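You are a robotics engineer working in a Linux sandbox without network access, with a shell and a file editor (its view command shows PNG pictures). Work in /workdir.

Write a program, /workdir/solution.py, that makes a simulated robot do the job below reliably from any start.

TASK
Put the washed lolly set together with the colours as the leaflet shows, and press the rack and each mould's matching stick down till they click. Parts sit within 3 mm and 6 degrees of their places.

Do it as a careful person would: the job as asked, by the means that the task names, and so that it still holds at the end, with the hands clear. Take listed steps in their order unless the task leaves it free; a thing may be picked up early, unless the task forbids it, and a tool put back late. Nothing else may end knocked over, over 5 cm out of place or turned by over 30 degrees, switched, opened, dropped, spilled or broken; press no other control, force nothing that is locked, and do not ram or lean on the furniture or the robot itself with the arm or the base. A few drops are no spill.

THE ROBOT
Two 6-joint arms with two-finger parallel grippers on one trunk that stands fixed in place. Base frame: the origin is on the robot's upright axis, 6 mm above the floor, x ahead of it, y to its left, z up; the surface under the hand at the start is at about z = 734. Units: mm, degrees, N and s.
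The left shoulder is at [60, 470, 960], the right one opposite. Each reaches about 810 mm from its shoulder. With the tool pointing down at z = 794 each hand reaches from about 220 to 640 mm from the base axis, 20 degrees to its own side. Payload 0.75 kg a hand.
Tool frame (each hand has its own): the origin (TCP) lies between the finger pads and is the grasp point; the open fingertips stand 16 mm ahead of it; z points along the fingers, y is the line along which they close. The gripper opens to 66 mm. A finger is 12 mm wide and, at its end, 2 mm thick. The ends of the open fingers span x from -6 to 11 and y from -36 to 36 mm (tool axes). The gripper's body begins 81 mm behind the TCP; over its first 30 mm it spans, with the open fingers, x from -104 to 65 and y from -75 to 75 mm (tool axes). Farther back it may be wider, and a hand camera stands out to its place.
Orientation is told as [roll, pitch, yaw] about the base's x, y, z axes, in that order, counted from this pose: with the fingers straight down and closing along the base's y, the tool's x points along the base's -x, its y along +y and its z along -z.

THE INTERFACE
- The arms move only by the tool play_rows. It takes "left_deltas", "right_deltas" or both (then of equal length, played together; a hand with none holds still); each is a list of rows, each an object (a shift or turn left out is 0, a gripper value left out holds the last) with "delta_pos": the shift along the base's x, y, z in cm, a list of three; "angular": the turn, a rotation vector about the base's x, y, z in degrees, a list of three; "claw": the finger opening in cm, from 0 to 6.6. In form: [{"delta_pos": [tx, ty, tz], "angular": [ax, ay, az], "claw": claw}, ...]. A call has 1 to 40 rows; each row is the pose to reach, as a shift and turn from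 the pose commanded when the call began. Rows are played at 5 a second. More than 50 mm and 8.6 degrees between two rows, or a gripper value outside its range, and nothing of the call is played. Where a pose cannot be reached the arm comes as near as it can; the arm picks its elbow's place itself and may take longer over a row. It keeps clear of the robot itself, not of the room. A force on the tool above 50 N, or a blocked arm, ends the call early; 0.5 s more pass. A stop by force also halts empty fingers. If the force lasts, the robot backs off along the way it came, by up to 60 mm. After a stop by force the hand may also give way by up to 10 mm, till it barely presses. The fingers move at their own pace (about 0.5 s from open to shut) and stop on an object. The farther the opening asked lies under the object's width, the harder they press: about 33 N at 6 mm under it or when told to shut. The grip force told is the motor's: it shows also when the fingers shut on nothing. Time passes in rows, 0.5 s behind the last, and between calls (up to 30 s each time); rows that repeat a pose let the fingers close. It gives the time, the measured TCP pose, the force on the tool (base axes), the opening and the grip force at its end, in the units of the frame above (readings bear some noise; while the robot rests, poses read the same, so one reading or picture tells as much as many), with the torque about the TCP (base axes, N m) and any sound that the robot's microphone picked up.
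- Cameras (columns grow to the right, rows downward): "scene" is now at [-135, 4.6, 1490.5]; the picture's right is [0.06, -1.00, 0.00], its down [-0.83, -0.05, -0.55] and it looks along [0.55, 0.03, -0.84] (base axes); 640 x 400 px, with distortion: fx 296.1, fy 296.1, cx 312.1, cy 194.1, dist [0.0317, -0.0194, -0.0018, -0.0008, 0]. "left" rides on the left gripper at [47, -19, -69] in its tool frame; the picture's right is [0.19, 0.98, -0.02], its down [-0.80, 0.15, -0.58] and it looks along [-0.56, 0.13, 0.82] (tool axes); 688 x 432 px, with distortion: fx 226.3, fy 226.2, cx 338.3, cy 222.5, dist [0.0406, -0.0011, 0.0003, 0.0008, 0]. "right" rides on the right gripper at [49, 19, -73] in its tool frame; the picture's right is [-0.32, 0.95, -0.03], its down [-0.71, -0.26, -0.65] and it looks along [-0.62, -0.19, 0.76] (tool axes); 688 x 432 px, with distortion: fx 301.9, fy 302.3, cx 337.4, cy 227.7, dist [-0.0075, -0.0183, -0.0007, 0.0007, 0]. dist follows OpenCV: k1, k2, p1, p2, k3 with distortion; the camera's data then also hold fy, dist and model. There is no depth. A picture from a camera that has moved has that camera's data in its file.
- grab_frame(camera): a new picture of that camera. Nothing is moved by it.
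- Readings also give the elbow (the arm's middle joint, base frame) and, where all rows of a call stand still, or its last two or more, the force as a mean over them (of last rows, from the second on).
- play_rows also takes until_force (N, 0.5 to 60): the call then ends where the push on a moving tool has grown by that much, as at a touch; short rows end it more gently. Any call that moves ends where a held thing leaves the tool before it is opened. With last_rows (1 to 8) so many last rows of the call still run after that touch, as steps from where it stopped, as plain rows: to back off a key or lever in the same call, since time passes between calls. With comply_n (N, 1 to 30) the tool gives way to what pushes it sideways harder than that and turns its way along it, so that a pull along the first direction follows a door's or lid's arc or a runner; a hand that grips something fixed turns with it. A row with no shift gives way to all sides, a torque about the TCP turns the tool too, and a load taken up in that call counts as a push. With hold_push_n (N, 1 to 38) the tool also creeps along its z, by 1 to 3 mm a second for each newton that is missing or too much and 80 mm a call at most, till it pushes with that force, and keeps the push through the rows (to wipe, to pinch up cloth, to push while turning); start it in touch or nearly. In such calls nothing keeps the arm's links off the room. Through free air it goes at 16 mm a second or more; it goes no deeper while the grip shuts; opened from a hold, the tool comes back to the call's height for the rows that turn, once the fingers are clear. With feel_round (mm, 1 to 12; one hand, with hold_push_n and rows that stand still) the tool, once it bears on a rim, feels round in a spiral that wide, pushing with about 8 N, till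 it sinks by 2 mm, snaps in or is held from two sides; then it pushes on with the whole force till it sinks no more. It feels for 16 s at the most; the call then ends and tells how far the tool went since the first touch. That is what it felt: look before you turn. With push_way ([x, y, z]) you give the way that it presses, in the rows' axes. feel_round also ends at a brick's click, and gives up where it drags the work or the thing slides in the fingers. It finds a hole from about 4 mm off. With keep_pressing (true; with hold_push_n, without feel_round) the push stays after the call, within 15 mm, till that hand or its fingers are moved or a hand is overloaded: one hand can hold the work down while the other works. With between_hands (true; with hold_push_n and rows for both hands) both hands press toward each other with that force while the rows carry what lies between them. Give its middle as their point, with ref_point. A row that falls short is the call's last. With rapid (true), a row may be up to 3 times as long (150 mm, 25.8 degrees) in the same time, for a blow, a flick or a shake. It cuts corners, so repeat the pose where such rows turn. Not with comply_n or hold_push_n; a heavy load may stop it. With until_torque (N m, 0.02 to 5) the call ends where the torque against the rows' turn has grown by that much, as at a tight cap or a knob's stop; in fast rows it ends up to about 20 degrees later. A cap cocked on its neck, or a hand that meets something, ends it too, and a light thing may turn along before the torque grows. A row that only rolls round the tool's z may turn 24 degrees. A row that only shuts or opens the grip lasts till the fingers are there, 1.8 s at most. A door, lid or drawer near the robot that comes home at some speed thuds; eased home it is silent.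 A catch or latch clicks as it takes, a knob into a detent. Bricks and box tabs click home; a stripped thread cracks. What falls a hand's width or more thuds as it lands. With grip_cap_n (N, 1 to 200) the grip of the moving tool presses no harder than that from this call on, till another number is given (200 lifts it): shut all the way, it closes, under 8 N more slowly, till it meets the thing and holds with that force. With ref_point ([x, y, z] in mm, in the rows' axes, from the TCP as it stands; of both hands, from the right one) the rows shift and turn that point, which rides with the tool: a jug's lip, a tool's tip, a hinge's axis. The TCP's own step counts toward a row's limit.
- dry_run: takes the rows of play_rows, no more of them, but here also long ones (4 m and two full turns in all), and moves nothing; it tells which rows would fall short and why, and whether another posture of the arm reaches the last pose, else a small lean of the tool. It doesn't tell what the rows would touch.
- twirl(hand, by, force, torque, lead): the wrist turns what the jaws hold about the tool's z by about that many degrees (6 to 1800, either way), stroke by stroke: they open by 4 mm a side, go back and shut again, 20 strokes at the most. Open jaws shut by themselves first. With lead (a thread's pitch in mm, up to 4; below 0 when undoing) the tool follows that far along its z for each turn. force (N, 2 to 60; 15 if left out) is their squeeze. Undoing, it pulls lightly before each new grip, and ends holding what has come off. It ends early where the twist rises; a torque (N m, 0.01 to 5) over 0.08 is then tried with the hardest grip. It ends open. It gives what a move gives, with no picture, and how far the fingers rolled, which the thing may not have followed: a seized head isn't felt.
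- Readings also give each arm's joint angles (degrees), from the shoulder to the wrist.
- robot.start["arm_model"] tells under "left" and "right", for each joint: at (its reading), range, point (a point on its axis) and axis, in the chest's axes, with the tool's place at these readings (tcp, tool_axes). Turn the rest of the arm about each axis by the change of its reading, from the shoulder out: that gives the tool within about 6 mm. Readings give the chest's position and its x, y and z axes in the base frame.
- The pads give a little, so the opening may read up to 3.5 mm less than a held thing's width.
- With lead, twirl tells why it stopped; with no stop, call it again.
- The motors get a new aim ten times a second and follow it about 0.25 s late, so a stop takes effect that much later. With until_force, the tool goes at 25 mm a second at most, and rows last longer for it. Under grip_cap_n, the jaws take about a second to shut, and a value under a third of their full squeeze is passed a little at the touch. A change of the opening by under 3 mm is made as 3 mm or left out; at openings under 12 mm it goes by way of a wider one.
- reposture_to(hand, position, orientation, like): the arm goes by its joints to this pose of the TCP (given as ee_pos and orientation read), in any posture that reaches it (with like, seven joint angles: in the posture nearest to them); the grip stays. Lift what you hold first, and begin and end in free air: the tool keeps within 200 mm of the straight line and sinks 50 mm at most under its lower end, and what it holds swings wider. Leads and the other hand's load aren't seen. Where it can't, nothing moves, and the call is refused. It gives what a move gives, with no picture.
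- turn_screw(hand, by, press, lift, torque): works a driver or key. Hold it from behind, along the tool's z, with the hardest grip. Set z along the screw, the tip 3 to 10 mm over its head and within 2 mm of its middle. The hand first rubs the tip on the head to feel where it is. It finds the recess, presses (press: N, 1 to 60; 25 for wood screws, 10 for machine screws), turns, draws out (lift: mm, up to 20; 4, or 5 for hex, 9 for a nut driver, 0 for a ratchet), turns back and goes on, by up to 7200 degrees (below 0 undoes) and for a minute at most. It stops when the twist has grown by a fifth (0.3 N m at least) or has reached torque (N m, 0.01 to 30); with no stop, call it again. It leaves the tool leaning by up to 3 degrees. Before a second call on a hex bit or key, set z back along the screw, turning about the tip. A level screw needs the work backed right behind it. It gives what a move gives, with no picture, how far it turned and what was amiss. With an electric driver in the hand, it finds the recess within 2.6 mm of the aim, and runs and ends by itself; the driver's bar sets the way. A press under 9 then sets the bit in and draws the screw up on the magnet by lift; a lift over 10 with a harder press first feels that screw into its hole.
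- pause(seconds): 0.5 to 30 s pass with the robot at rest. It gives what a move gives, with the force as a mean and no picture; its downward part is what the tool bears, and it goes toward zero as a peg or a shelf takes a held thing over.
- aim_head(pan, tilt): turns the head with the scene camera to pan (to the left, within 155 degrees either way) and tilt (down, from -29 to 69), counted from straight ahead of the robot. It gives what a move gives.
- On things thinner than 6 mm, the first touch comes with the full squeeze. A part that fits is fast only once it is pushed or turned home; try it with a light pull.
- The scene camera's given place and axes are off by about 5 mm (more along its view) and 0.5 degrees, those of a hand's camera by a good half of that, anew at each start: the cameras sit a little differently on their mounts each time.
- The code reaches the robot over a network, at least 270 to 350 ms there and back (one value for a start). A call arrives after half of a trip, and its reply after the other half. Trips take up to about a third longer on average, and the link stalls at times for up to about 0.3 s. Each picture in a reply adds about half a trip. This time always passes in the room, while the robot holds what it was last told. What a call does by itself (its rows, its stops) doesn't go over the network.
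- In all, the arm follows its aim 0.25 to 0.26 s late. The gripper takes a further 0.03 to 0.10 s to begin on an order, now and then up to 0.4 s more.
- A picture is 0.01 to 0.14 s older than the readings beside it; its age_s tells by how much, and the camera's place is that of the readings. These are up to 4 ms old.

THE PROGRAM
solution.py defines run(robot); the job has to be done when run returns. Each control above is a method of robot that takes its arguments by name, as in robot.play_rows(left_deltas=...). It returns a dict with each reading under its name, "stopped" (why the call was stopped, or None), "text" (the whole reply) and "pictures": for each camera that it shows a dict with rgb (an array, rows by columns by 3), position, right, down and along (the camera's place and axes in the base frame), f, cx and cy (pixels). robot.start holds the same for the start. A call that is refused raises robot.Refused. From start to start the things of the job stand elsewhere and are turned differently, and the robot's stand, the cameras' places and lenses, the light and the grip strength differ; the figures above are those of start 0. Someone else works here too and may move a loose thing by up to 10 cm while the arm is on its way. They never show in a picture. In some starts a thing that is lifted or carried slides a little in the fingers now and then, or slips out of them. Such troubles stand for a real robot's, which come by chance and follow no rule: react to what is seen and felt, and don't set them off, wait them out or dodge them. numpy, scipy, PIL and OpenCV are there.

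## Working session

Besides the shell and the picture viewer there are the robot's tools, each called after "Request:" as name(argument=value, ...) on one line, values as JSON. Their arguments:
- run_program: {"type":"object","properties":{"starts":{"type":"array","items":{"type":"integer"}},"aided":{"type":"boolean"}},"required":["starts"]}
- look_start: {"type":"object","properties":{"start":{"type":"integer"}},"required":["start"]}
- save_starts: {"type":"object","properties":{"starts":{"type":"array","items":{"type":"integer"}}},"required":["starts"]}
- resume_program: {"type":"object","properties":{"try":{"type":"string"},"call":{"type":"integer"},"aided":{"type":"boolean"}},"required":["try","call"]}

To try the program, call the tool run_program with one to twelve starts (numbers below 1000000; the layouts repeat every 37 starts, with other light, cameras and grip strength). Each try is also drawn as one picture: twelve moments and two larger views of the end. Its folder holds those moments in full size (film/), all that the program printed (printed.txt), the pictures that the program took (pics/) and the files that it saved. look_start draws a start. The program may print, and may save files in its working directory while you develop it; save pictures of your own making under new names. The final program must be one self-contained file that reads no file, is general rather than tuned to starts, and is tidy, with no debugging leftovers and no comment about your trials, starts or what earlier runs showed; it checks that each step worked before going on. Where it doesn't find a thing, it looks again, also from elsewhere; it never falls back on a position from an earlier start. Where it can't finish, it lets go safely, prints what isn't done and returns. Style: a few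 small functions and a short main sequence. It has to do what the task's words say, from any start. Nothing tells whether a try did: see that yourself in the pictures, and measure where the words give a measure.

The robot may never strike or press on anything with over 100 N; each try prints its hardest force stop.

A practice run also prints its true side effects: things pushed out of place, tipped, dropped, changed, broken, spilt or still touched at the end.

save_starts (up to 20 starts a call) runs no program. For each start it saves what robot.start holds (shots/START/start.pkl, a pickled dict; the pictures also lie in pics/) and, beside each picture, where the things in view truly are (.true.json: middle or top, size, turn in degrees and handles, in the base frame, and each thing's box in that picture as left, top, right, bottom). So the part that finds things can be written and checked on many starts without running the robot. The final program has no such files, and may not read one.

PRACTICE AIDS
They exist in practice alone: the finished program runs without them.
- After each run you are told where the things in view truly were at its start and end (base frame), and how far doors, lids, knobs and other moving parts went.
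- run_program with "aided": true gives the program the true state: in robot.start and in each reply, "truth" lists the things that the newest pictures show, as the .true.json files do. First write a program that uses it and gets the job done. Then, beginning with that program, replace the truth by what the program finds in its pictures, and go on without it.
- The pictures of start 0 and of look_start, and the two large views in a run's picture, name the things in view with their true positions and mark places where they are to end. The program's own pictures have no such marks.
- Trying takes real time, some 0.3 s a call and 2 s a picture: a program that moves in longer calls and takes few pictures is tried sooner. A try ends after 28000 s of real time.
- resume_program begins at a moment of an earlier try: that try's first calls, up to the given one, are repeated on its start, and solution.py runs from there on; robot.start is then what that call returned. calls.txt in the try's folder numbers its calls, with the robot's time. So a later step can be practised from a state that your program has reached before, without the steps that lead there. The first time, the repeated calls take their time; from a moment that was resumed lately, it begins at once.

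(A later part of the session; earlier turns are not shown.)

View /workdir/runs/032_start14/film.png

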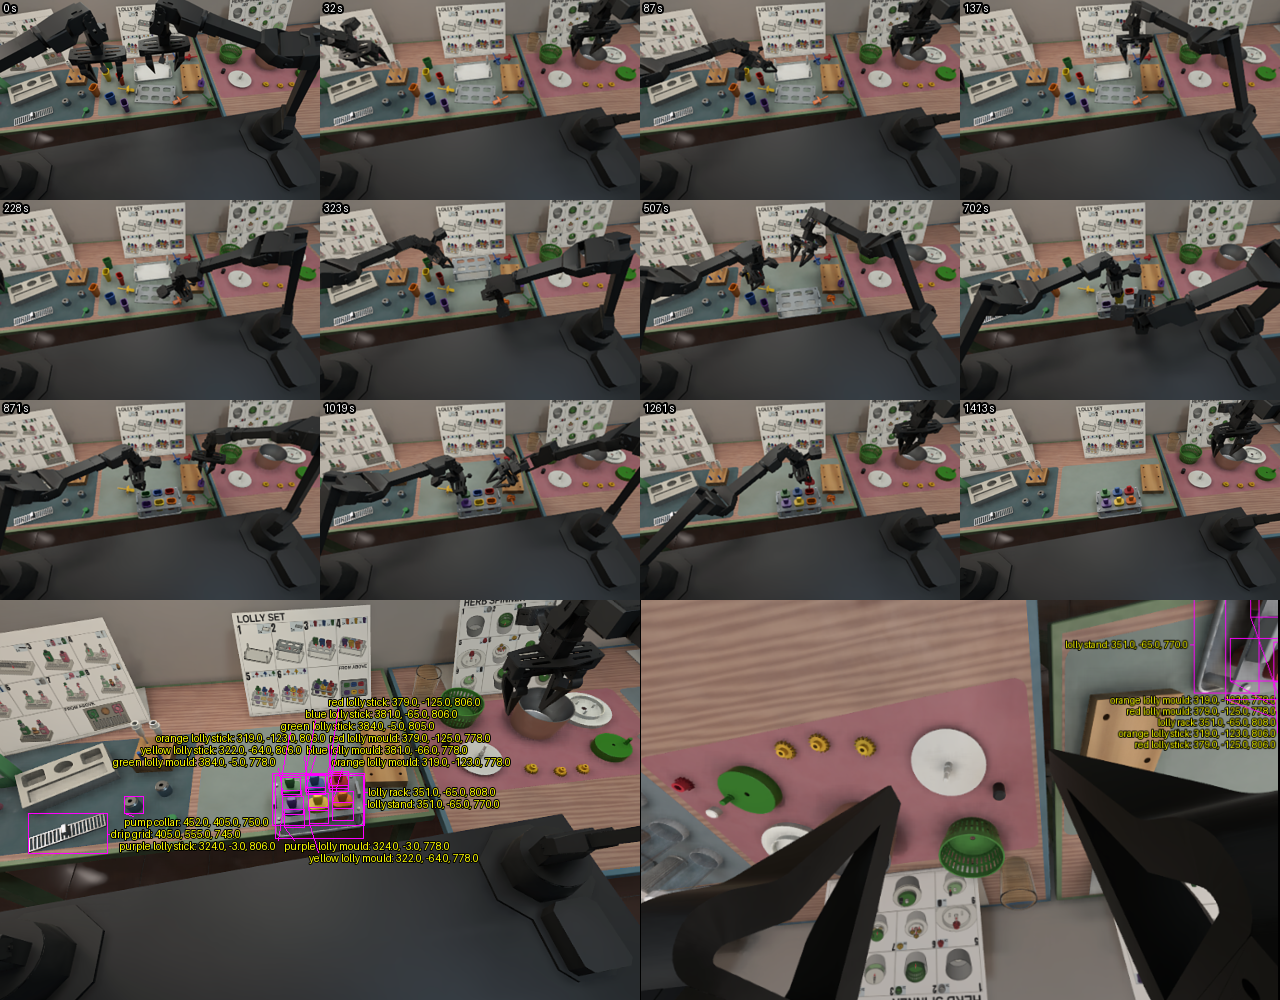

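```bash
cd /workdir && wc -l src/*.py && cat src/d_kin.py src/e_arm.py
```

```text
   85 src/a_geometry.py
  120 src/b_shapes.py
  349 src/c_vision.py
   92 src/d_kin.py
  189 src/e_arm.py
  292 src/f_bench.py
  179 src/g_find.py
  243 src/h_grasp.py
  248 src/i_build.py
   90 src/z_main.py
 1887 total
# ---------------------------------------------------------------- arm kinematics

UPPER_ARM, FOREARM, HAND_LENGTH = (59.55, 0, 300), 300, 199.8
JOINT_LOW = np.array([-60, -70, 22, -165, 12, -170])
JOINT_HIGH = np.array([100, 68.5, 150, 165, 121, 170])


def shoulder(side):
    """Side is 1 for the left arm and -1 for the right one."""
    return np.array([60., 470 * side, 960])


def links(side, joints):
    """Poses of the elbow, the wrist and the tool for one set of joint angles or a stack of them."""
    q = np.moveaxis(np.asarray(joints, float), -1, 0)
    elbow = shift(*shoulder(side)) @ turn(Z, -side * q[0]) @ turn(Y, q[1]) @ shift(*UPPER_ARM) @ turn(Y, q[2])
    wrist = elbow @ shift(z=FOREARM) @ turn(Z, -side * q[3]) @ turn(Y, q[4])
    return elbow, wrist, wrist @ turn(Z, -side * q[5]) @ shift(z=HAND_LENGTH)


def tool_pose(side, joints):
    return links(side, joints)[2]


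def joint_angles(side, pose):
    """Joint angles for one tool pose or a stack of them; NaN where the arm is too short."""
    wrist = pose[..., :3, 3] - HAND_LENGTH * pose[..., :3, 2] - shoulder(side)
    upper, span, crook = norm(UPPER_ARM), norm(wrist, axis=-1), np.arctan2(UPPER_ARM[0], UPPER_ARM[2])
    x, y, z = np.moveaxis(wrist, -1, 0)
    at_shoulder = np.arccos(np.clip((upper ** 2 + span ** 2 - FOREARM ** 2) / (2 * upper * span), -1, 1))
    at_elbow = np.arccos(np.clip((upper ** 2 + FOREARM ** 2 - span ** 2) / (2 * upper * FOREARM), -1, 1))
    pan, lift, bend = np.degrees([np.arctan2(y, x), np.arctan2(np.hypot(x, y), z) - at_shoulder - crook,
                                  np.pi - at_elbow + crook])
    rest = np.swapaxes(turn(Z, pan) @ turn(Y, lift + bend), -1, -2) @ pose
    roll, nod, spin = np.degrees([np.arctan2(rest[..., 1, 2], rest[..., 0, 2]), np.arccos(rest[..., 2, 2].clip(-1, 1)),
                                  np.arctan2(rest[..., 2, 1], -rest[..., 2, 0])])
    joints = np.stack([-side * pan, lift, bend, -side * roll, nod, -side * spin], -1)
    return np.where((span < upper + FOREARM)[..., None], joints, np.nan)


def leeway(joints):
    """How many degrees the joints keep from their limits; negative where the pose is out of reach."""
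    return np.nan_to_num(np.minimum(joints - JOINT_LOW, JOINT_HIGH - joints).min(-1), nan=-99)


PAD, FINGERTIP = 3, 16  # x of the pads' middle and z of their ends, in the tool's frame
# cuts across a finger: z, x from, x to, and its inner and outer side counted from the pad
FINGER = np.array([(16, -2, 8, 0, 2.5), (-22, -9.5, 16, 2, 17), (-42, -14, 24, 3, 21), (-52, -17, 31, 3, 25),
                   (-68, -16, 20, 3, 27)])
# balls (x, y, z, radius) that fill the hand behind its fingers
PALM = np.array([(4, y, -88, 25) for y in (-58, -29, 0, 29, 58)] + [(52, y, -83, 18) for y in (-18, 18)]
                + [(-92, y, -116, 29) for y in (-10, 10)]
                + [(-55, 0, -120, 26), (0, 0, -125, 42), (0, 0, -165, 38), (0, 0, -200, 42)], float)
BALL = unit(lattice(*[(-1, -.3, .3, 1)] * 3).reshape(-1, 3))


def finger_bodies(width):
    """Corners of the convex pieces of both fingers at this opening."""
    return np.array([[(x, side * (width / 2 + y), cut[0]) for cut in cuts for x in cut[1:3] for y in cut[3:]]
                     for cuts in zip(FINGER, FINGER[1:]) for side in (-1, 1)])


def hand_balls(width):
    """Balls that fill the whole hand at this opening, or at each of many."""
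    balls = []
    for z in (14.5, 10, 4, -3, -12, -23, -37, -52):
        x0, x1, inner, outer = (np.interp(-z, -FINGER[:, 0], column) for column in FINGER.T[1:])
        radius = (outer - inner) / 2
        balls += [(x, inner + radius, z, radius) for x in np.linspace(x0 + radius, x1 - radius, 3 if z > 0 else 2)]
    finger = balls + np.multiply.outer(width, [(0, .5, 0, 0)])
    return np.concatenate([finger, finger * (1, -1, 1, 1), PALM + 0 * finger[..., :1, :]], -2)


def moved_balls(pose, balls):
    centres = moved(pose, balls[..., :3])
    return np.concatenate([centres, balls[..., 3:] + 0 * centres[..., :1]], -1)


def gaps_between(balls, others):
    """Gap of each ball to the nearest of the others."""
    centres = np.array_split(balls[..., :3].reshape(-1, 3), balls.size // 20000 + 1)
    gaps = np.concatenate([(cdist(some, others[:, :3]) - others[:, 3]).min(1) for some in centres])
    return gaps.reshape(balls.shape[:-1]) - balls[..., 3]


def gap_between(balls, others):
    return gaps_between(balls, others).min(-1)


# ---------------------------------------------------------------- moving an arm


class Mishap(Exception):
    """A step did not work out."""


def eased(rows):
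    return (1 - np.cos(np.arange(1, rows + 1) / rows * np.pi)) / 2


def between(start, end, shares):
    """Poses at these shares of the straight way from one pose to another."""
    return start @ twist(np.outer(shares, untwist(inv(start) @ end)))


class Arm:
    """One arm. Its readings are off by constant errors, and its joints trail their aim by their friction's slack."""

    STIFFNESS = np.array([2500, 4800, 4200, 1000, 1500, 500])  # N mm for a degree of each joint

    def __init__(self, robot, name):
        self.robot, self.name, self.side = robot, name, 1 if name == "left" else -1
        self.errors = np.zeros((3, 6))  # of the joints, of the camera's mount, of the arm's foot
        self.other = self.load = self.hold = self.grasp = None  # hold is the pose of the load in the tool's frame
        self.clicks, self.balance = 0, 1
        self.note(robot.start)
        self.mount = inv(self.read) @ View(robot.start["pictures"][name]).pose
        self.sight = frame(self.mount[:3, 3], (12, 0, FINGERTIP) - self.mount[:3, 3], X)  # past the open fingers
        self.rest = frame((310, 470 * self.side, 1060), -Z, -X)
        self.claw = 66
        self.restart()

    def restart(self):
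        """Takes up the aim of an arm that stands where it was stopped; its joints sag a little from that aim."""
        self.aim, self.falling = tool_pose(self.side, self.joints - (0, 1.05, .3, 0, 0, 0)), np.zeros(6, bool)

    def note(self, reply):
        self.read, angles = shift(*reply[self.name + "_ee_pos"]), reply[self.name + "_orientation"]
        self.read[:3, :3] = Rotation.from_euler("xyz", angles, degrees=True).as_matrix() * (-1, 1, -1)
        self.width, self.force = reply[self.name + "_gripper_width"], np.array(reply[self.name + "_contact_force"])
        self.joints = joint_angles(self.side, self.read)
        if self.load:
            self.load.pose = self.pose @ self.hold

    def foot(self):
        return shift(*shoulder(self.side)) @ twist(self.errors[2]) @ shift(*-shoulder(self.side))

    def joints_for(self, pose):
        return joint_angles(self.side, inv(self.foot()) @ pose) - self.errors[0]

    def pose_for(self, joints):
        return self.foot() @ tool_pose(self.side, joints + self.errors[0])

    def eye_for(self, joints):
        return self.pose_for(joints) @ self.mount @ twist(self.errors[1])

    @property
    def pose(self):
        return self.pose_for(self.joints)

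    def balls(self, joints=None, width=None):
        """Balls that fill the arm as it stands, or at other joint angles and openings."""
        joints = self.joints if joints is None else joints
        elbow, _, tool = (self.foot() @ link for link in links(self.side, joints + self.errors[0]))
        forearm = moved_balls(elbow, np.array([(0, 0, z, 38.) for z in range(0, FOREARM, 45)]))
        upper_arm = forearm[..., :1, :] + np.c_[.2:1:.2] * (np.r_[shoulder(self.side), 55] - forearm[..., :1, :])
        hand = moved_balls(tool, hand_balls(max(self.width, self.claw) if width is None else width))
        return np.concatenate([hand, forearm, upper_arm], -2)

    def bodies(self):
        return [ball[:3] + ball[3] * BALL for ball in self.balls()]

    def look(self):
        return self.aligned(self.picture())

    def picture(self):
        view = View(self.robot.grab_frame(camera=self.name)["pictures"][self.name])
        view.joints, view.width = joint_angles(self.side, view.pose @ inv(self.mount)), self.width
        return view.behind(self.other.bodies())

    def aligned(self, view):
        """A picture of this hand with the camera's true pose and the fingers masked."""
        view.pose, view.balance = self.eye_for(view.joints), self.balance
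        return view.behind(moved(self.pose_for(view.joints), finger_bodies(view.width)))

    def play(self, aims):
        """Commands these poses, with more between them where a row would be too long."""
        counts = [int(np.divide(apart(*pair), (46, 8)).max()) + 1 for pair in zip([self.aim, *aims], aims)]
        aims = np.concatenate([between(start, end, np.arange(1, count + 1) / count)
                               for start, end, count in zip([self.aim, *aims], aims, counts)])
        for part in np.array_split(aims, (len(aims) + 39) // 40):
            rows = [{"delta_pos": list((aim - self.aim)[:3, 3] / 10), "angular": list(untwist(aim @ inv(self.aim))[3:]),
                     "claw": min(self.claw, 66) / 10} for aim in part]
            try:
                reply = self.robot.play_rows(**{self.name + "_deltas": rows})
            except self.robot.Refused as refusal:
                raise Mishap(f"the {self.name} arm refuses: {refusal}")
            self.note(reply)
            self.aim = part[-1]
            self.clicks += reply["text"].count("snap") - reply["text"].count("pop")
            for arm in (self, self.other) if reply["stopped"] else ():
                arm.note(reply)
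                arm.restart()
            if reply["stopped"] or "out of reach" in reply["text"]:
                raise Mishap(f"the {self.name} arm stopped: {reply['stopped'] or 'out of reach'}")
            if self.load and self.width < 2.5:
                raise Mishap(f"the {self.load.name} has slipped out")

    def slack(self, joints):
        """How far each joint's aim has to turn back before the joint follows."""
        reach = norm((links(self.side, joints)[1][:3, 3] - shoulder(self.side))[:2])
        return np.array([.22, .0046 * reach, .85, .2, .4, .15])

    def reckon(self, lag):
        """Takes the joints' aim to be off by this lag, so that further moves make up for it."""
        self.aim = tool_pose(self.side, joint_angles(self.side, self.aim) + lag)

    def follow(self, path, touching=False):
        """Moves through these joint angles, aiming beyond them by each joint's slack."""
        if np.isnan(path).any():
            raise Mishap(f"the {self.name} arm is too short")
        aims, last = [], self.joints
        for joints in path:
            going = np.abs(joints - last) > .03
            self.falling, last = np.where(going, joints < last, self.falling), np.where(going, joints, last)
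            aims.append(joints - self.falling * self.slack(joints))
        self.play(tool_pose(self.side, aims + aims[-1:]))
        if not touching:
            if apart(self.pose, self.pose_for(path[-1]))[0] > 9: print('  LAG', self.name, self.pose[:3, 3] - self.pose_for(path[-1])[:3, 3], len(path), self.force, REC.n)  # dev
            held_up = apart(self.pose, self.pose_for(path[-1]))[0] > 20 or self.force[2] > 13
            self.reckon((self.joints - path[-1]) / (2 if held_up else 1))
            if held_up:
                raise Mishap(f"the {self.name} arm is held up")

    def swing(self, route, pace=1.0, touching=False):
        """Moves along a route of joint angles at a steady pace of the tool."""
        poses = tool_pose(self.side, route)
        rows = np.cumsum([0] + [np.divide(apart(*pair), (26, 4.6)).max() + 1e-3 for pair in zip(poses, poses[1:])])
        steps = rows[-1] * eased(int(rows[-1] / pace) + 2)
        self.follow(np.array([np.interp(steps, rows, angles) for angles in route.T]).T, touching)

    def slide(self, goal, pace=12, touching=False):
        """Moves the tool straight to a pose, by about `pace` mm a row."""
        rows = int(np.multiply(apart(self.pose, goal), (1, 4)).max() / pace) + 1
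        self.follow(self.joints_for(between(self.pose, goal, eased(rows))), touching)

    def settle(self, goal, within, point=np.eye(4)):
        """Nudges the joints until a point that rides with the tool is at its goal; shuns turning stiff joints back."""
        def error(joints):
            pose = self.pose_for(joints) @ point
            return np.r_[(pose - goal)[:3, 3], untwist(pose @ inv(goal))[3:]] / within

        lag = np.zeros(6)
        for count in range(12):
            joints, miss = self.joints, error(self.joints)
            if apart(self.pose_for(joints + lag), self.pose)[0] > 14:
                self.reckon(-lag)
                raise Mishap(f"something is in the {self.name} hand's way")
            if norm(miss) < 1 + (count / 5) ** 2:
                return
            slopes = np.array([error(joints + nudge) - miss for nudge in NUDGES[1:]]) * 100
            cost = np.full(6, .5)
            for _ in range(3):
                step = -np.linalg.solve(slopes @ slopes.T + np.diag(cost), slopes @ miss)
                cost[((step < 0) != self.falling) & (np.abs(step) < .2 * self.slack(joints))] = 1e4
            self.follow([joints + .85 * step])
            lag += self.joints - joints - .85 * step

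    def press(self, goal):
        """Pushes straight down to a pose, harder and harder where it sticks, until a click; then eases off."""
        self.falling, force, clicks = self.joints_for(goal) < self.joints_for(shift(z=10) @ goal), 0, self.clicks
        slack, height = self.falling * self.slack(self.joints), (self.pose - goal)[2, 3]
        level = height
        while self.clicks <= clicks and force < 35 and norm(self.force) < 40:
            level = max(level - 5, 11) if height > 13 else max(height - 4, -2)  # so a jerk ends short of the seat
            aim = self.joints_for(shift(z=level) @ goal) - slack
            lever = (tool_pose(self.side, self.joints + NUDGES[1:]) - self.read)[:, 2, 3] / np.radians(.01)
            self.play([tool_pose(self.side, aim - lever * force / self.STIFFNESS)] * 2)
            print('   push', force, (self.pose - goal)[:3, 3], self.force.round())  # dev
            height, before = (self.pose - goal)[2, 3], height
            force += 2 * (level <= 11 and height > before - 1.5)
        self.play([tool_pose(self.side, self.joints - slack)])

    def grip(self, claw):
        self.claw = claw
        self.play([self.aim] * 2)


# ---------------------------------------------------------------- what stands on the table, and ways around it
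```

```bash
cd /workdir && cat src/i_build.py src/z_main.py
```

```text
# ---------------------------------------------------------------- putting the set together


def watch(bench, arm, target, avoid):
    """Takes the free hand to where it sees a place from the side, clear of these balls."""
    joints, lines = viewpoints(bench, arm, target, 250)
    costs = norm(lines - unit(np.array([.4, -arm.side, -.7])), axis=1) * 200 + norm(joints - arm.joints, axis=1)
    if not len(costs):
        raise Mishap(f"the {arm.name} hand finds no place to watch from")
    arm.claw = 66
    costs += 30 * (35 - gap_between(arm.balls(joints), avoid)).clip(0)
    travel(bench, arm, *arm.pose_for(joints[np.argsort(costs)[:4]]))


def line_up(bench, arm, height, within):
    """Measures the load and what it goes on with both cameras, and brings it to this height over its seat."""
    part, views = arm.load, [arm.look(), arm.other.look()]
    confirm(bench, part.base, [view.behind([part.points()]) for view in views])
    confirm(bench, part, views, FREE)
    goal = shift(z=height) @ nearest_turn(part.homes()[0], part.pose)
    arm.slide(goal @ inv(arm.hold), 6)
    arm.settle(goal, within, arm.hold)
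    return shift(z=-height) @ goal


def bring_over_seat(bench, part):
    """Fetches a part, hands it over if need be, and holds it over its seat while the other hand watches."""
    locate(bench, part.base, part)
    if not bench.holder(part):
        pick_up(bench, part, onward_costs)
    for _ in range(4):
        arm = bench.holder(part)
        if arm.grasp is not None and (seating_costs(bench, arm, part) <= onward_costs(bench, arm, part) + 3)[arm.grasp]:
            break
        hand_over(bench, arm, part)
    else:
        raise Mishap(f"neither hand can seat the {part.name}")
    poses = twist(np.outer((0, part.kind.rise), np.r_[Z, 0, 0, 0])) @ easiest(bench, arm, part.homes()) @ inv(arm.hold)
    travel(bench, arm, poses[1])
    watch(bench, arm.other, part.homes()[0, :3, 3] * (1, 1, 0) + (bench.table + 70 + 40 * bool(part.colour)) * Z,
          np.concatenate(arm.balls(arm.joints_for(poses))))
    return arm


def seat_rack(bench, rack):
    """Sets the rack onto the stand's pegs."""
    if rack.placed:
        return
    arm = bring_over_seat(bench, rack)
    line_up(bench, arm, 17, (1, 1, 2, 1, 1, .5))
    seat = line_up(bench, arm, 14, (.5, .5, 1.5, .7, .7, .25))
    for dx, dy in ((0, 0), *CORNERS):
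        arm.slide(shift(2 * dx, 2 * dy, -2) @ seat @ inv(arm.hold), 3, touching=True)
        confirm(bench, rack, [arm.look(), arm.other.look()], FREE)
        print('  rack', untwist(inv(seat) @ rack.pose), arm.force)  # dev
        if norm(rack.points() - moved(seat, rack.shape.points), axis=1).max() < 6:
            let_go(arm)
            rack.placed, rack.tried, rack.pose = True, 0, nearest_turn(seat, WORKPLACE)
            return confirm(bench, rack, [arm.look(), arm.other.look()], FREE)
    raise Mishap("the rack doesn't go onto the pegs")


def press_home(bench, part):
    """Presses a part's middle down with shut fingers until it clicks."""
    locate(bench, part)
    poses = combined(shift(z=part.kind.crown), SIGHTS, shift(-PAD, 0, -FINGERTIP - 1))
    cost, arm, index = cheapest(bench, lambda arm: 20 * poses[:, 2, 2] + reach_costs(
        bench, arm, shift(z=2) @ part.pose @ poses, np.full(len(poses), -SPARE), 0 * Z))
    if cost == np.inf or norm(part.miss()[:3]) > 25 or norm(part.miss()[3:]) > 6:
        raise Mishap(f"the {part.name} can't be pressed as it lies")
    touch, arm.claw = poses[index], 40
    travel(bench, arm, part.pose @ touch @ APPROACH[-1])
    confirm(bench, part, [arm.look()])
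    arm.claw, part.match = 0, 0
    arm.slide(shift(z=8) @ part.pose @ touch)
    arm.settle(shift(z=7) @ part.pose @ touch, (1.5, 1.5, 3, 3, 3, 3))
    arm.press(shift(z=-part.miss()[2]) @ part.pose @ touch)
    back_off(arm)
    print('  press_home', part.name, bench.clicked(part))  # dev
    if not bench.clicked(part):
        raise Mishap(f"the {part.name} hasn't clicked")


def lower_mould(bench, arm, mould):
    seat = line_up(bench, arm, 66 * bench.scale, (1.5, 1.5, 3, 2, 2, 2))
    arm.slide(shift(z=18) @ seat @ inv(arm.hold), 8)
    arm.settle(shift(z=18) @ seat, (1.5, 1.5, 3, 2, 2, 2), arm.hold)
    arm.slide(shift(z=-3) @ seat @ inv(arm.hold), 5, touching=True)
    print('  down', untwist(inv(seat) @ mould.pose), arm.force)  # dev
    let_go(arm)


def push_stick(bench, arm, stick):
    """Pushes a stick in until it clicks. Once in, it is let go in any case, since its mould would come up with it."""
    seat = line_up(bench, arm, 62 * bench.scale, (2, 2, 3, 1.5, 1.5, 2))
    arm.slide(shift(z=33) @ seat @ inv(arm.hold), 8)
    arm.settle(shift(z=32) @ seat, (1, 1, 3, 1.5, 1.5, 1.5), arm.hold)
    with suppress(Mishap):
        arm.press(seat @ inv(arm.hold))
    print('  pressed', bench.clicked(stick), untwist(inv(seat) @ stick.pose), arm.force)  # dev
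    let_go(arm)
    if not bench.clicked(stick):
        stick.match = 0
        press_home(bench, stick)


def in_place(bench, part):
    """Whether a mould or stick sits where it belongs, and has clicked if it has to."""
    locate(bench, part.base, part)
    miss = part.miss()
    near = norm(miss[:2]) < 3 and abs(miss[2]) < 3 and norm(miss[3:]) < 6
    if norm(miss[:3]) < 20: print('SEATED', part.name, miss, REC.n, REC.t)  # dev
    part.placed = bench.clicked(part) and near and not bench.holder(part)
    return part.placed


def put_in(bench, part):
    """Puts a mould or stick in its place, and measures that it sits there."""
    if in_place(bench, part):
        return
    arm = bring_over_seat(bench, part)
    (lower_mould if part.kind is bench.mould else push_stick)(bench, arm, part)
    part.match, views = 0, [arm.look(), arm.other.look()]
    confirm(bench, part.base, views)
    confirm(bench, part, views, FREE / (1, 1, 1, 12, 12, 4))
    if not in_place(bench, part):
        part.match = part.base.match = 0
        raise Mishap(f"the {part.name} doesn't sit right")


def skew(pose):
    """The least turn that sets a pose square to the robot."""
    return 45 - (untwist(pose)[5] + 45) % 90


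def drag_paths(bench):
    """Ways over the table, as poses of the stand, to places about the workplace."""
    start, share = bench.stand.pose, np.linspace(0, 1, 13)
    places = lattice(range(350, 500, 20), range(-160, 161, 20), [start[2, 3]]).reshape(-1, 3)
    for place, angle, bend in itertools.product(places, (0, skew(start)), (1, 3)):
        path = start @ turn(Z, angle * share)
        path[:, :2, 3] += np.c_[share, share ** bend] * (place - start[:3, 3])[:2]
        yield path


def path_cost(bench, path, loose, fixed, clearing):
    """How bad a way of the stand is for reaching its holes and for the things about; also the parts in that way."""
    def room(poses, points):
        return (np.abs(moved(inv(poses), points)[..., :2]) - bench.stand.shape.points.max(0)[:2]).max(-1)

    def swept(points):
        gaps = room(path, points)
        return np.sum(gaps.min(0) < np.minimum(gaps[0] - 2, 8))

    overhang = outside(bench.spread, moved(path[-1], bench.stand.shape.core)).max()  # the table may end there
    if overhang > 40 and len(path) > 1:
        return np.inf, []
    holes = moved(path[-1], np.insert(HOLES, 2, 0, 1) * bench.scale)
    stretch = [(norm((holes - shoulder(side))[:, :2], axis=1).max() - 590).clip(0) ** 2 / 900 for side in (1, -1)]
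    crowding = {part: clearing if swept(points) else np.clip((40 - room(path[-1], points).min()) / 6, 0, 6)
                for part, points in loose.items()}
    cost = np.mean(stretch) + (skew(path[-1]) / 20) ** 2 + max(overhang - 15, 0) / 8 + swept(fixed) / 2
    return cost + sum(crowding.values()), [part for part in crowding if crowding[part] > 4]


def dragging_costs(bench, arm, path):
    """Cost of following the stand along a way, for each grasp of the rack."""
    kind, along = bench.rack.kind, [bench.stand] + [part for part in bench.parts if part.placed]
    poses = combined(path, bench.rack.seat, kind.grasps)
    costs = reach_costs(bench, arm, poses, np.tile(kind.widths, len(path)), 0 * Z, along)
    return costs.reshape(len(path), -1).max(0) + picking_costs(bench, arm, bench.rack)


def plan_drag(bench, clearing):
    """The best way into both arms' reach, None if none pays, and the parts to clear from it at this cost for each."""
    def effort(path):
        return cheapest(bench, lambda arm: dragging_costs(bench, arm, path[::4]))[0] / 4

    loose = {part: moved(part.pose, part.shape.core) for part in bench.found([bench.stand]) if not part.placed}
    fixed, stay = np.vstack([bench.clutter.data, bench.block]), bench.stand.pose[None]
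    fixed, least = fixed[fixed[:, 2] <= bench.table + 6], effort(stay)
    best, plan = path_cost(bench, stay, loose, fixed, clearing)[0] - 2.5 + least, (None, [])
    options = [(*path_cost(bench, path, loose, fixed, clearing), path) for path in drag_paths(bench)]
    for cost, in_the_way, path in sorted(options, key=lambda option: option[0]):
        if cost + least < best and (total := cost + effort(path)) < best:
            best, plan = total, (path, in_the_way)
    return plan


def draw_near(bench, rack):
    """Clears a way for the stand, and slides it by a tab of the rack to where both arms reach it."""
    locate(bench, rack)
    path, in_the_way = plan_drag(bench, 7)
    if in_the_way:
        print(' clear', path[-1, :2, 3], [part.name for part in in_the_way])  # dev
        bench.way = path
        for part in in_the_way:
            attempt(bench, set_aside, part)
        locate(bench, *in_the_way)
        path, _ = plan_drag(bench, np.inf)
    if path is None:
        return
    print(' drag', path[0, :2, 3], path[-1, :2, 3], round(skew(path[0])), round(skew(path[-1])))  # dev
    cost, arm, index = cheapest(bench, lambda arm: dragging_costs(bench, arm, path))
    if cost == np.inf:
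        raise Mishap("the rack's tabs are out of reach")
    take(bench, arm, rack, index)
    try:
        arm.swing(arm.joints_for(shift(z=-1) @ path @ rack.seat @ inv(arm.hold)), .4, touching=True)
    finally:
        let_go(arm)
        bench.update(rack, rack.pose)
    rack.tried = 0
    search(bench, rack)


def recover(bench):
    """After a mishap: notes what has slipped out, and brings the hands clear."""
    for arm in bench.arms:
        part, arm.load = arm.load, None
        arm.grip(0 if part else max(arm.claw, arm.width + SPARE * (arm.claw == 0)))
        if part and arm.width > 2.5:
            arm.load = part
        elif part:
            part.match = 0
    for arm in sorted(bench.arms, key=lambda arm: bool(arm.load)):
        if route_gaps(bench, arm, arm.joints[None])[1].min() < 15:
            back_off(arm)


def attempt(bench, step, *parts, tries=4):
    """Tries a step until it works; if it doesn't, leaves the hands empty. Tells whether it worked."""
    print('STEP', step.__name__, *[part.name for part in parts], REC.n, REC.t); dump(f'at{REC.n}', bench=bench)  # dev
    for count in range(tries + 3):
        try:
            if count:
                recover(bench)
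            if count < tries:
                step(bench, *parts)
            for part in [arm.load for arm in bench.arms if arm.load]:
                set_aside(bench, part)
            return count < tries
        except Mishap as mishap:
            print(mishap)
            print('  ^MISHAP', REC.n, REC.t); dump(f'mis{REC.n}', bench=bench)  # dev
    raise Mishap("the hands can't be brought clear")


# ---------------------------------------------------------------- the job


def look_at_everything(bench):
    """Finds the parts and what else stands there, and gives each part its seat as the leaflet shows."""
    rack, views = take_bearings(bench)
    dump('look', bench=bench, views=views, scene=bench.overview(), rack=rack)  # dev
    understand(bench, rack, views)


def understand(bench, rack, views):
    scale, stand = bench.scale, Kind("stand", Shape(STAND, bench.scale, 4))
    pose, match = find_flat(views, stand.shape, bench.table)
    bench.stand, bench.rack = Part(stand, pose, None, match), Part(rack_kind(scale), rack)
    bench.rack.base, bench.rack.seat = bench.stand, shift(z=59.8 * scale)
    bench.mould, bench.stick, bench.block = mould_kind(scale), stick_kind(scale), find_block(bench, views)
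    for view in views:
        view.free = view.behind(pieces(bench.screen())).free
    parts = find_parts(bench, views)
    bench.parts = [bench.stand, bench.rack, *parts.values()]
    print([(p.name, round(float(p.match), 2)) for p in bench.parts])  # dev
    order = read_leaflet(bench, views)
    map_clutter(bench, views)
    bench.moulds, bench.sticks = ([parts[kind, name] for name in order] for kind in (bench.mould, bench.stick))
    for hole, mould, stick in zip(np.multiply(HOLES, scale), bench.moulds, bench.sticks):
        mould.base, mould.seat = bench.rack, shift(*hole, -51.7 * scale)
        stick.base, stick.seat = bench.rack, shift(*hole, 18 * scale)


def mount_rack(bench):
    """Clears the stand and the rack, puts them together where both arms reach them, and clicks the rack home."""
    rack = bench.rack
    for part in bench.found([bench.stand, rack]):
        if any(outside(base.points(), part.points()).min() < -edge for base, edge in ((bench.stand, 6), (rack, 2))):
            attempt(bench, set_aside, part)
    if not attempt(bench, seat_rack, rack, tries=8):
        raise Mishap("the rack is not on the stand")
    attempt(bench, draw_near, rack)
    if not bench.clicked(rack) and not attempt(bench, press_home, rack):
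        raise Mishap("the rack is not clicked home")


def awkwardness(bench, part):
    """How hard it is to fetch a part now; one that lies under another counts as hard."""
    if part.pose is None:
        return np.inf
    lifted = np.concatenate([part.points() + lift_of(part) * share for share in np.arange(.1, .8, .05)])
    covered = any(other.shape.holds(moved(inv(other.pose), lifted)).any() for other in bench.found([part]))
    cost = cheapest(bench, lambda arm: picking_costs(bench, arm, part) + onward_costs(bench, arm, part))[0]
    return cost + 30 * covered


def fill(bench, parts):
    """Seats the parts, the handiest and the back row first; those that fail get more turns when the rest are in."""
    for _ in range(3):
        waiting = [part for part in parts if not part.placed]
        while waiting:
            if len(waiting) % 3 == 0:
                attempt(bench, draw_near, bench.rack, tries=2)
            waiting.sort(key=lambda part: awkwardness(bench, part) + 8 * (part.seat[1, 3] < 0))
            waiting[0].clicks_before = bench.clicks()
            attempt(bench, put_in, waiting.pop(0))


def press_again(bench):
    """Presses the parts once more, one after the other, as long as one of them has been heard to pop out."""
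    parts = [part for part in bench.parts if part.placed and part.kind.crown]
    for part in parts:
        if bench.clicks() < len(parts):
            attempt(bench, press_home, part)
    if bench.clicks() < len(parts):
        raise Mishap("a part has popped out and doesn't click again")


def run(robot):
    bench = Bench(robot)
    try:
        try:
            if not attempt(bench, look_at_everything, tries=3):
                raise Mishap("the set or its leaflet can't be made out")
            mount_rack(bench)
            fill(bench, bench.moulds)
            fill(bench, [stick for stick, mould in zip(bench.sticks, bench.moulds) if mould.placed])
            press_again(bench)
        finally:
            attempt(bench, withdraw)
    except Mishap as mishap:
        print("Stopped:", mishap)
    missing = ", ".join(part.name for part in bench.parts[1:] if part.to_press or not part.placed)
    print(f"Not in place: {missing or 'all parts'}" if missing or not bench.parts else "The lolly set is put together.")
```

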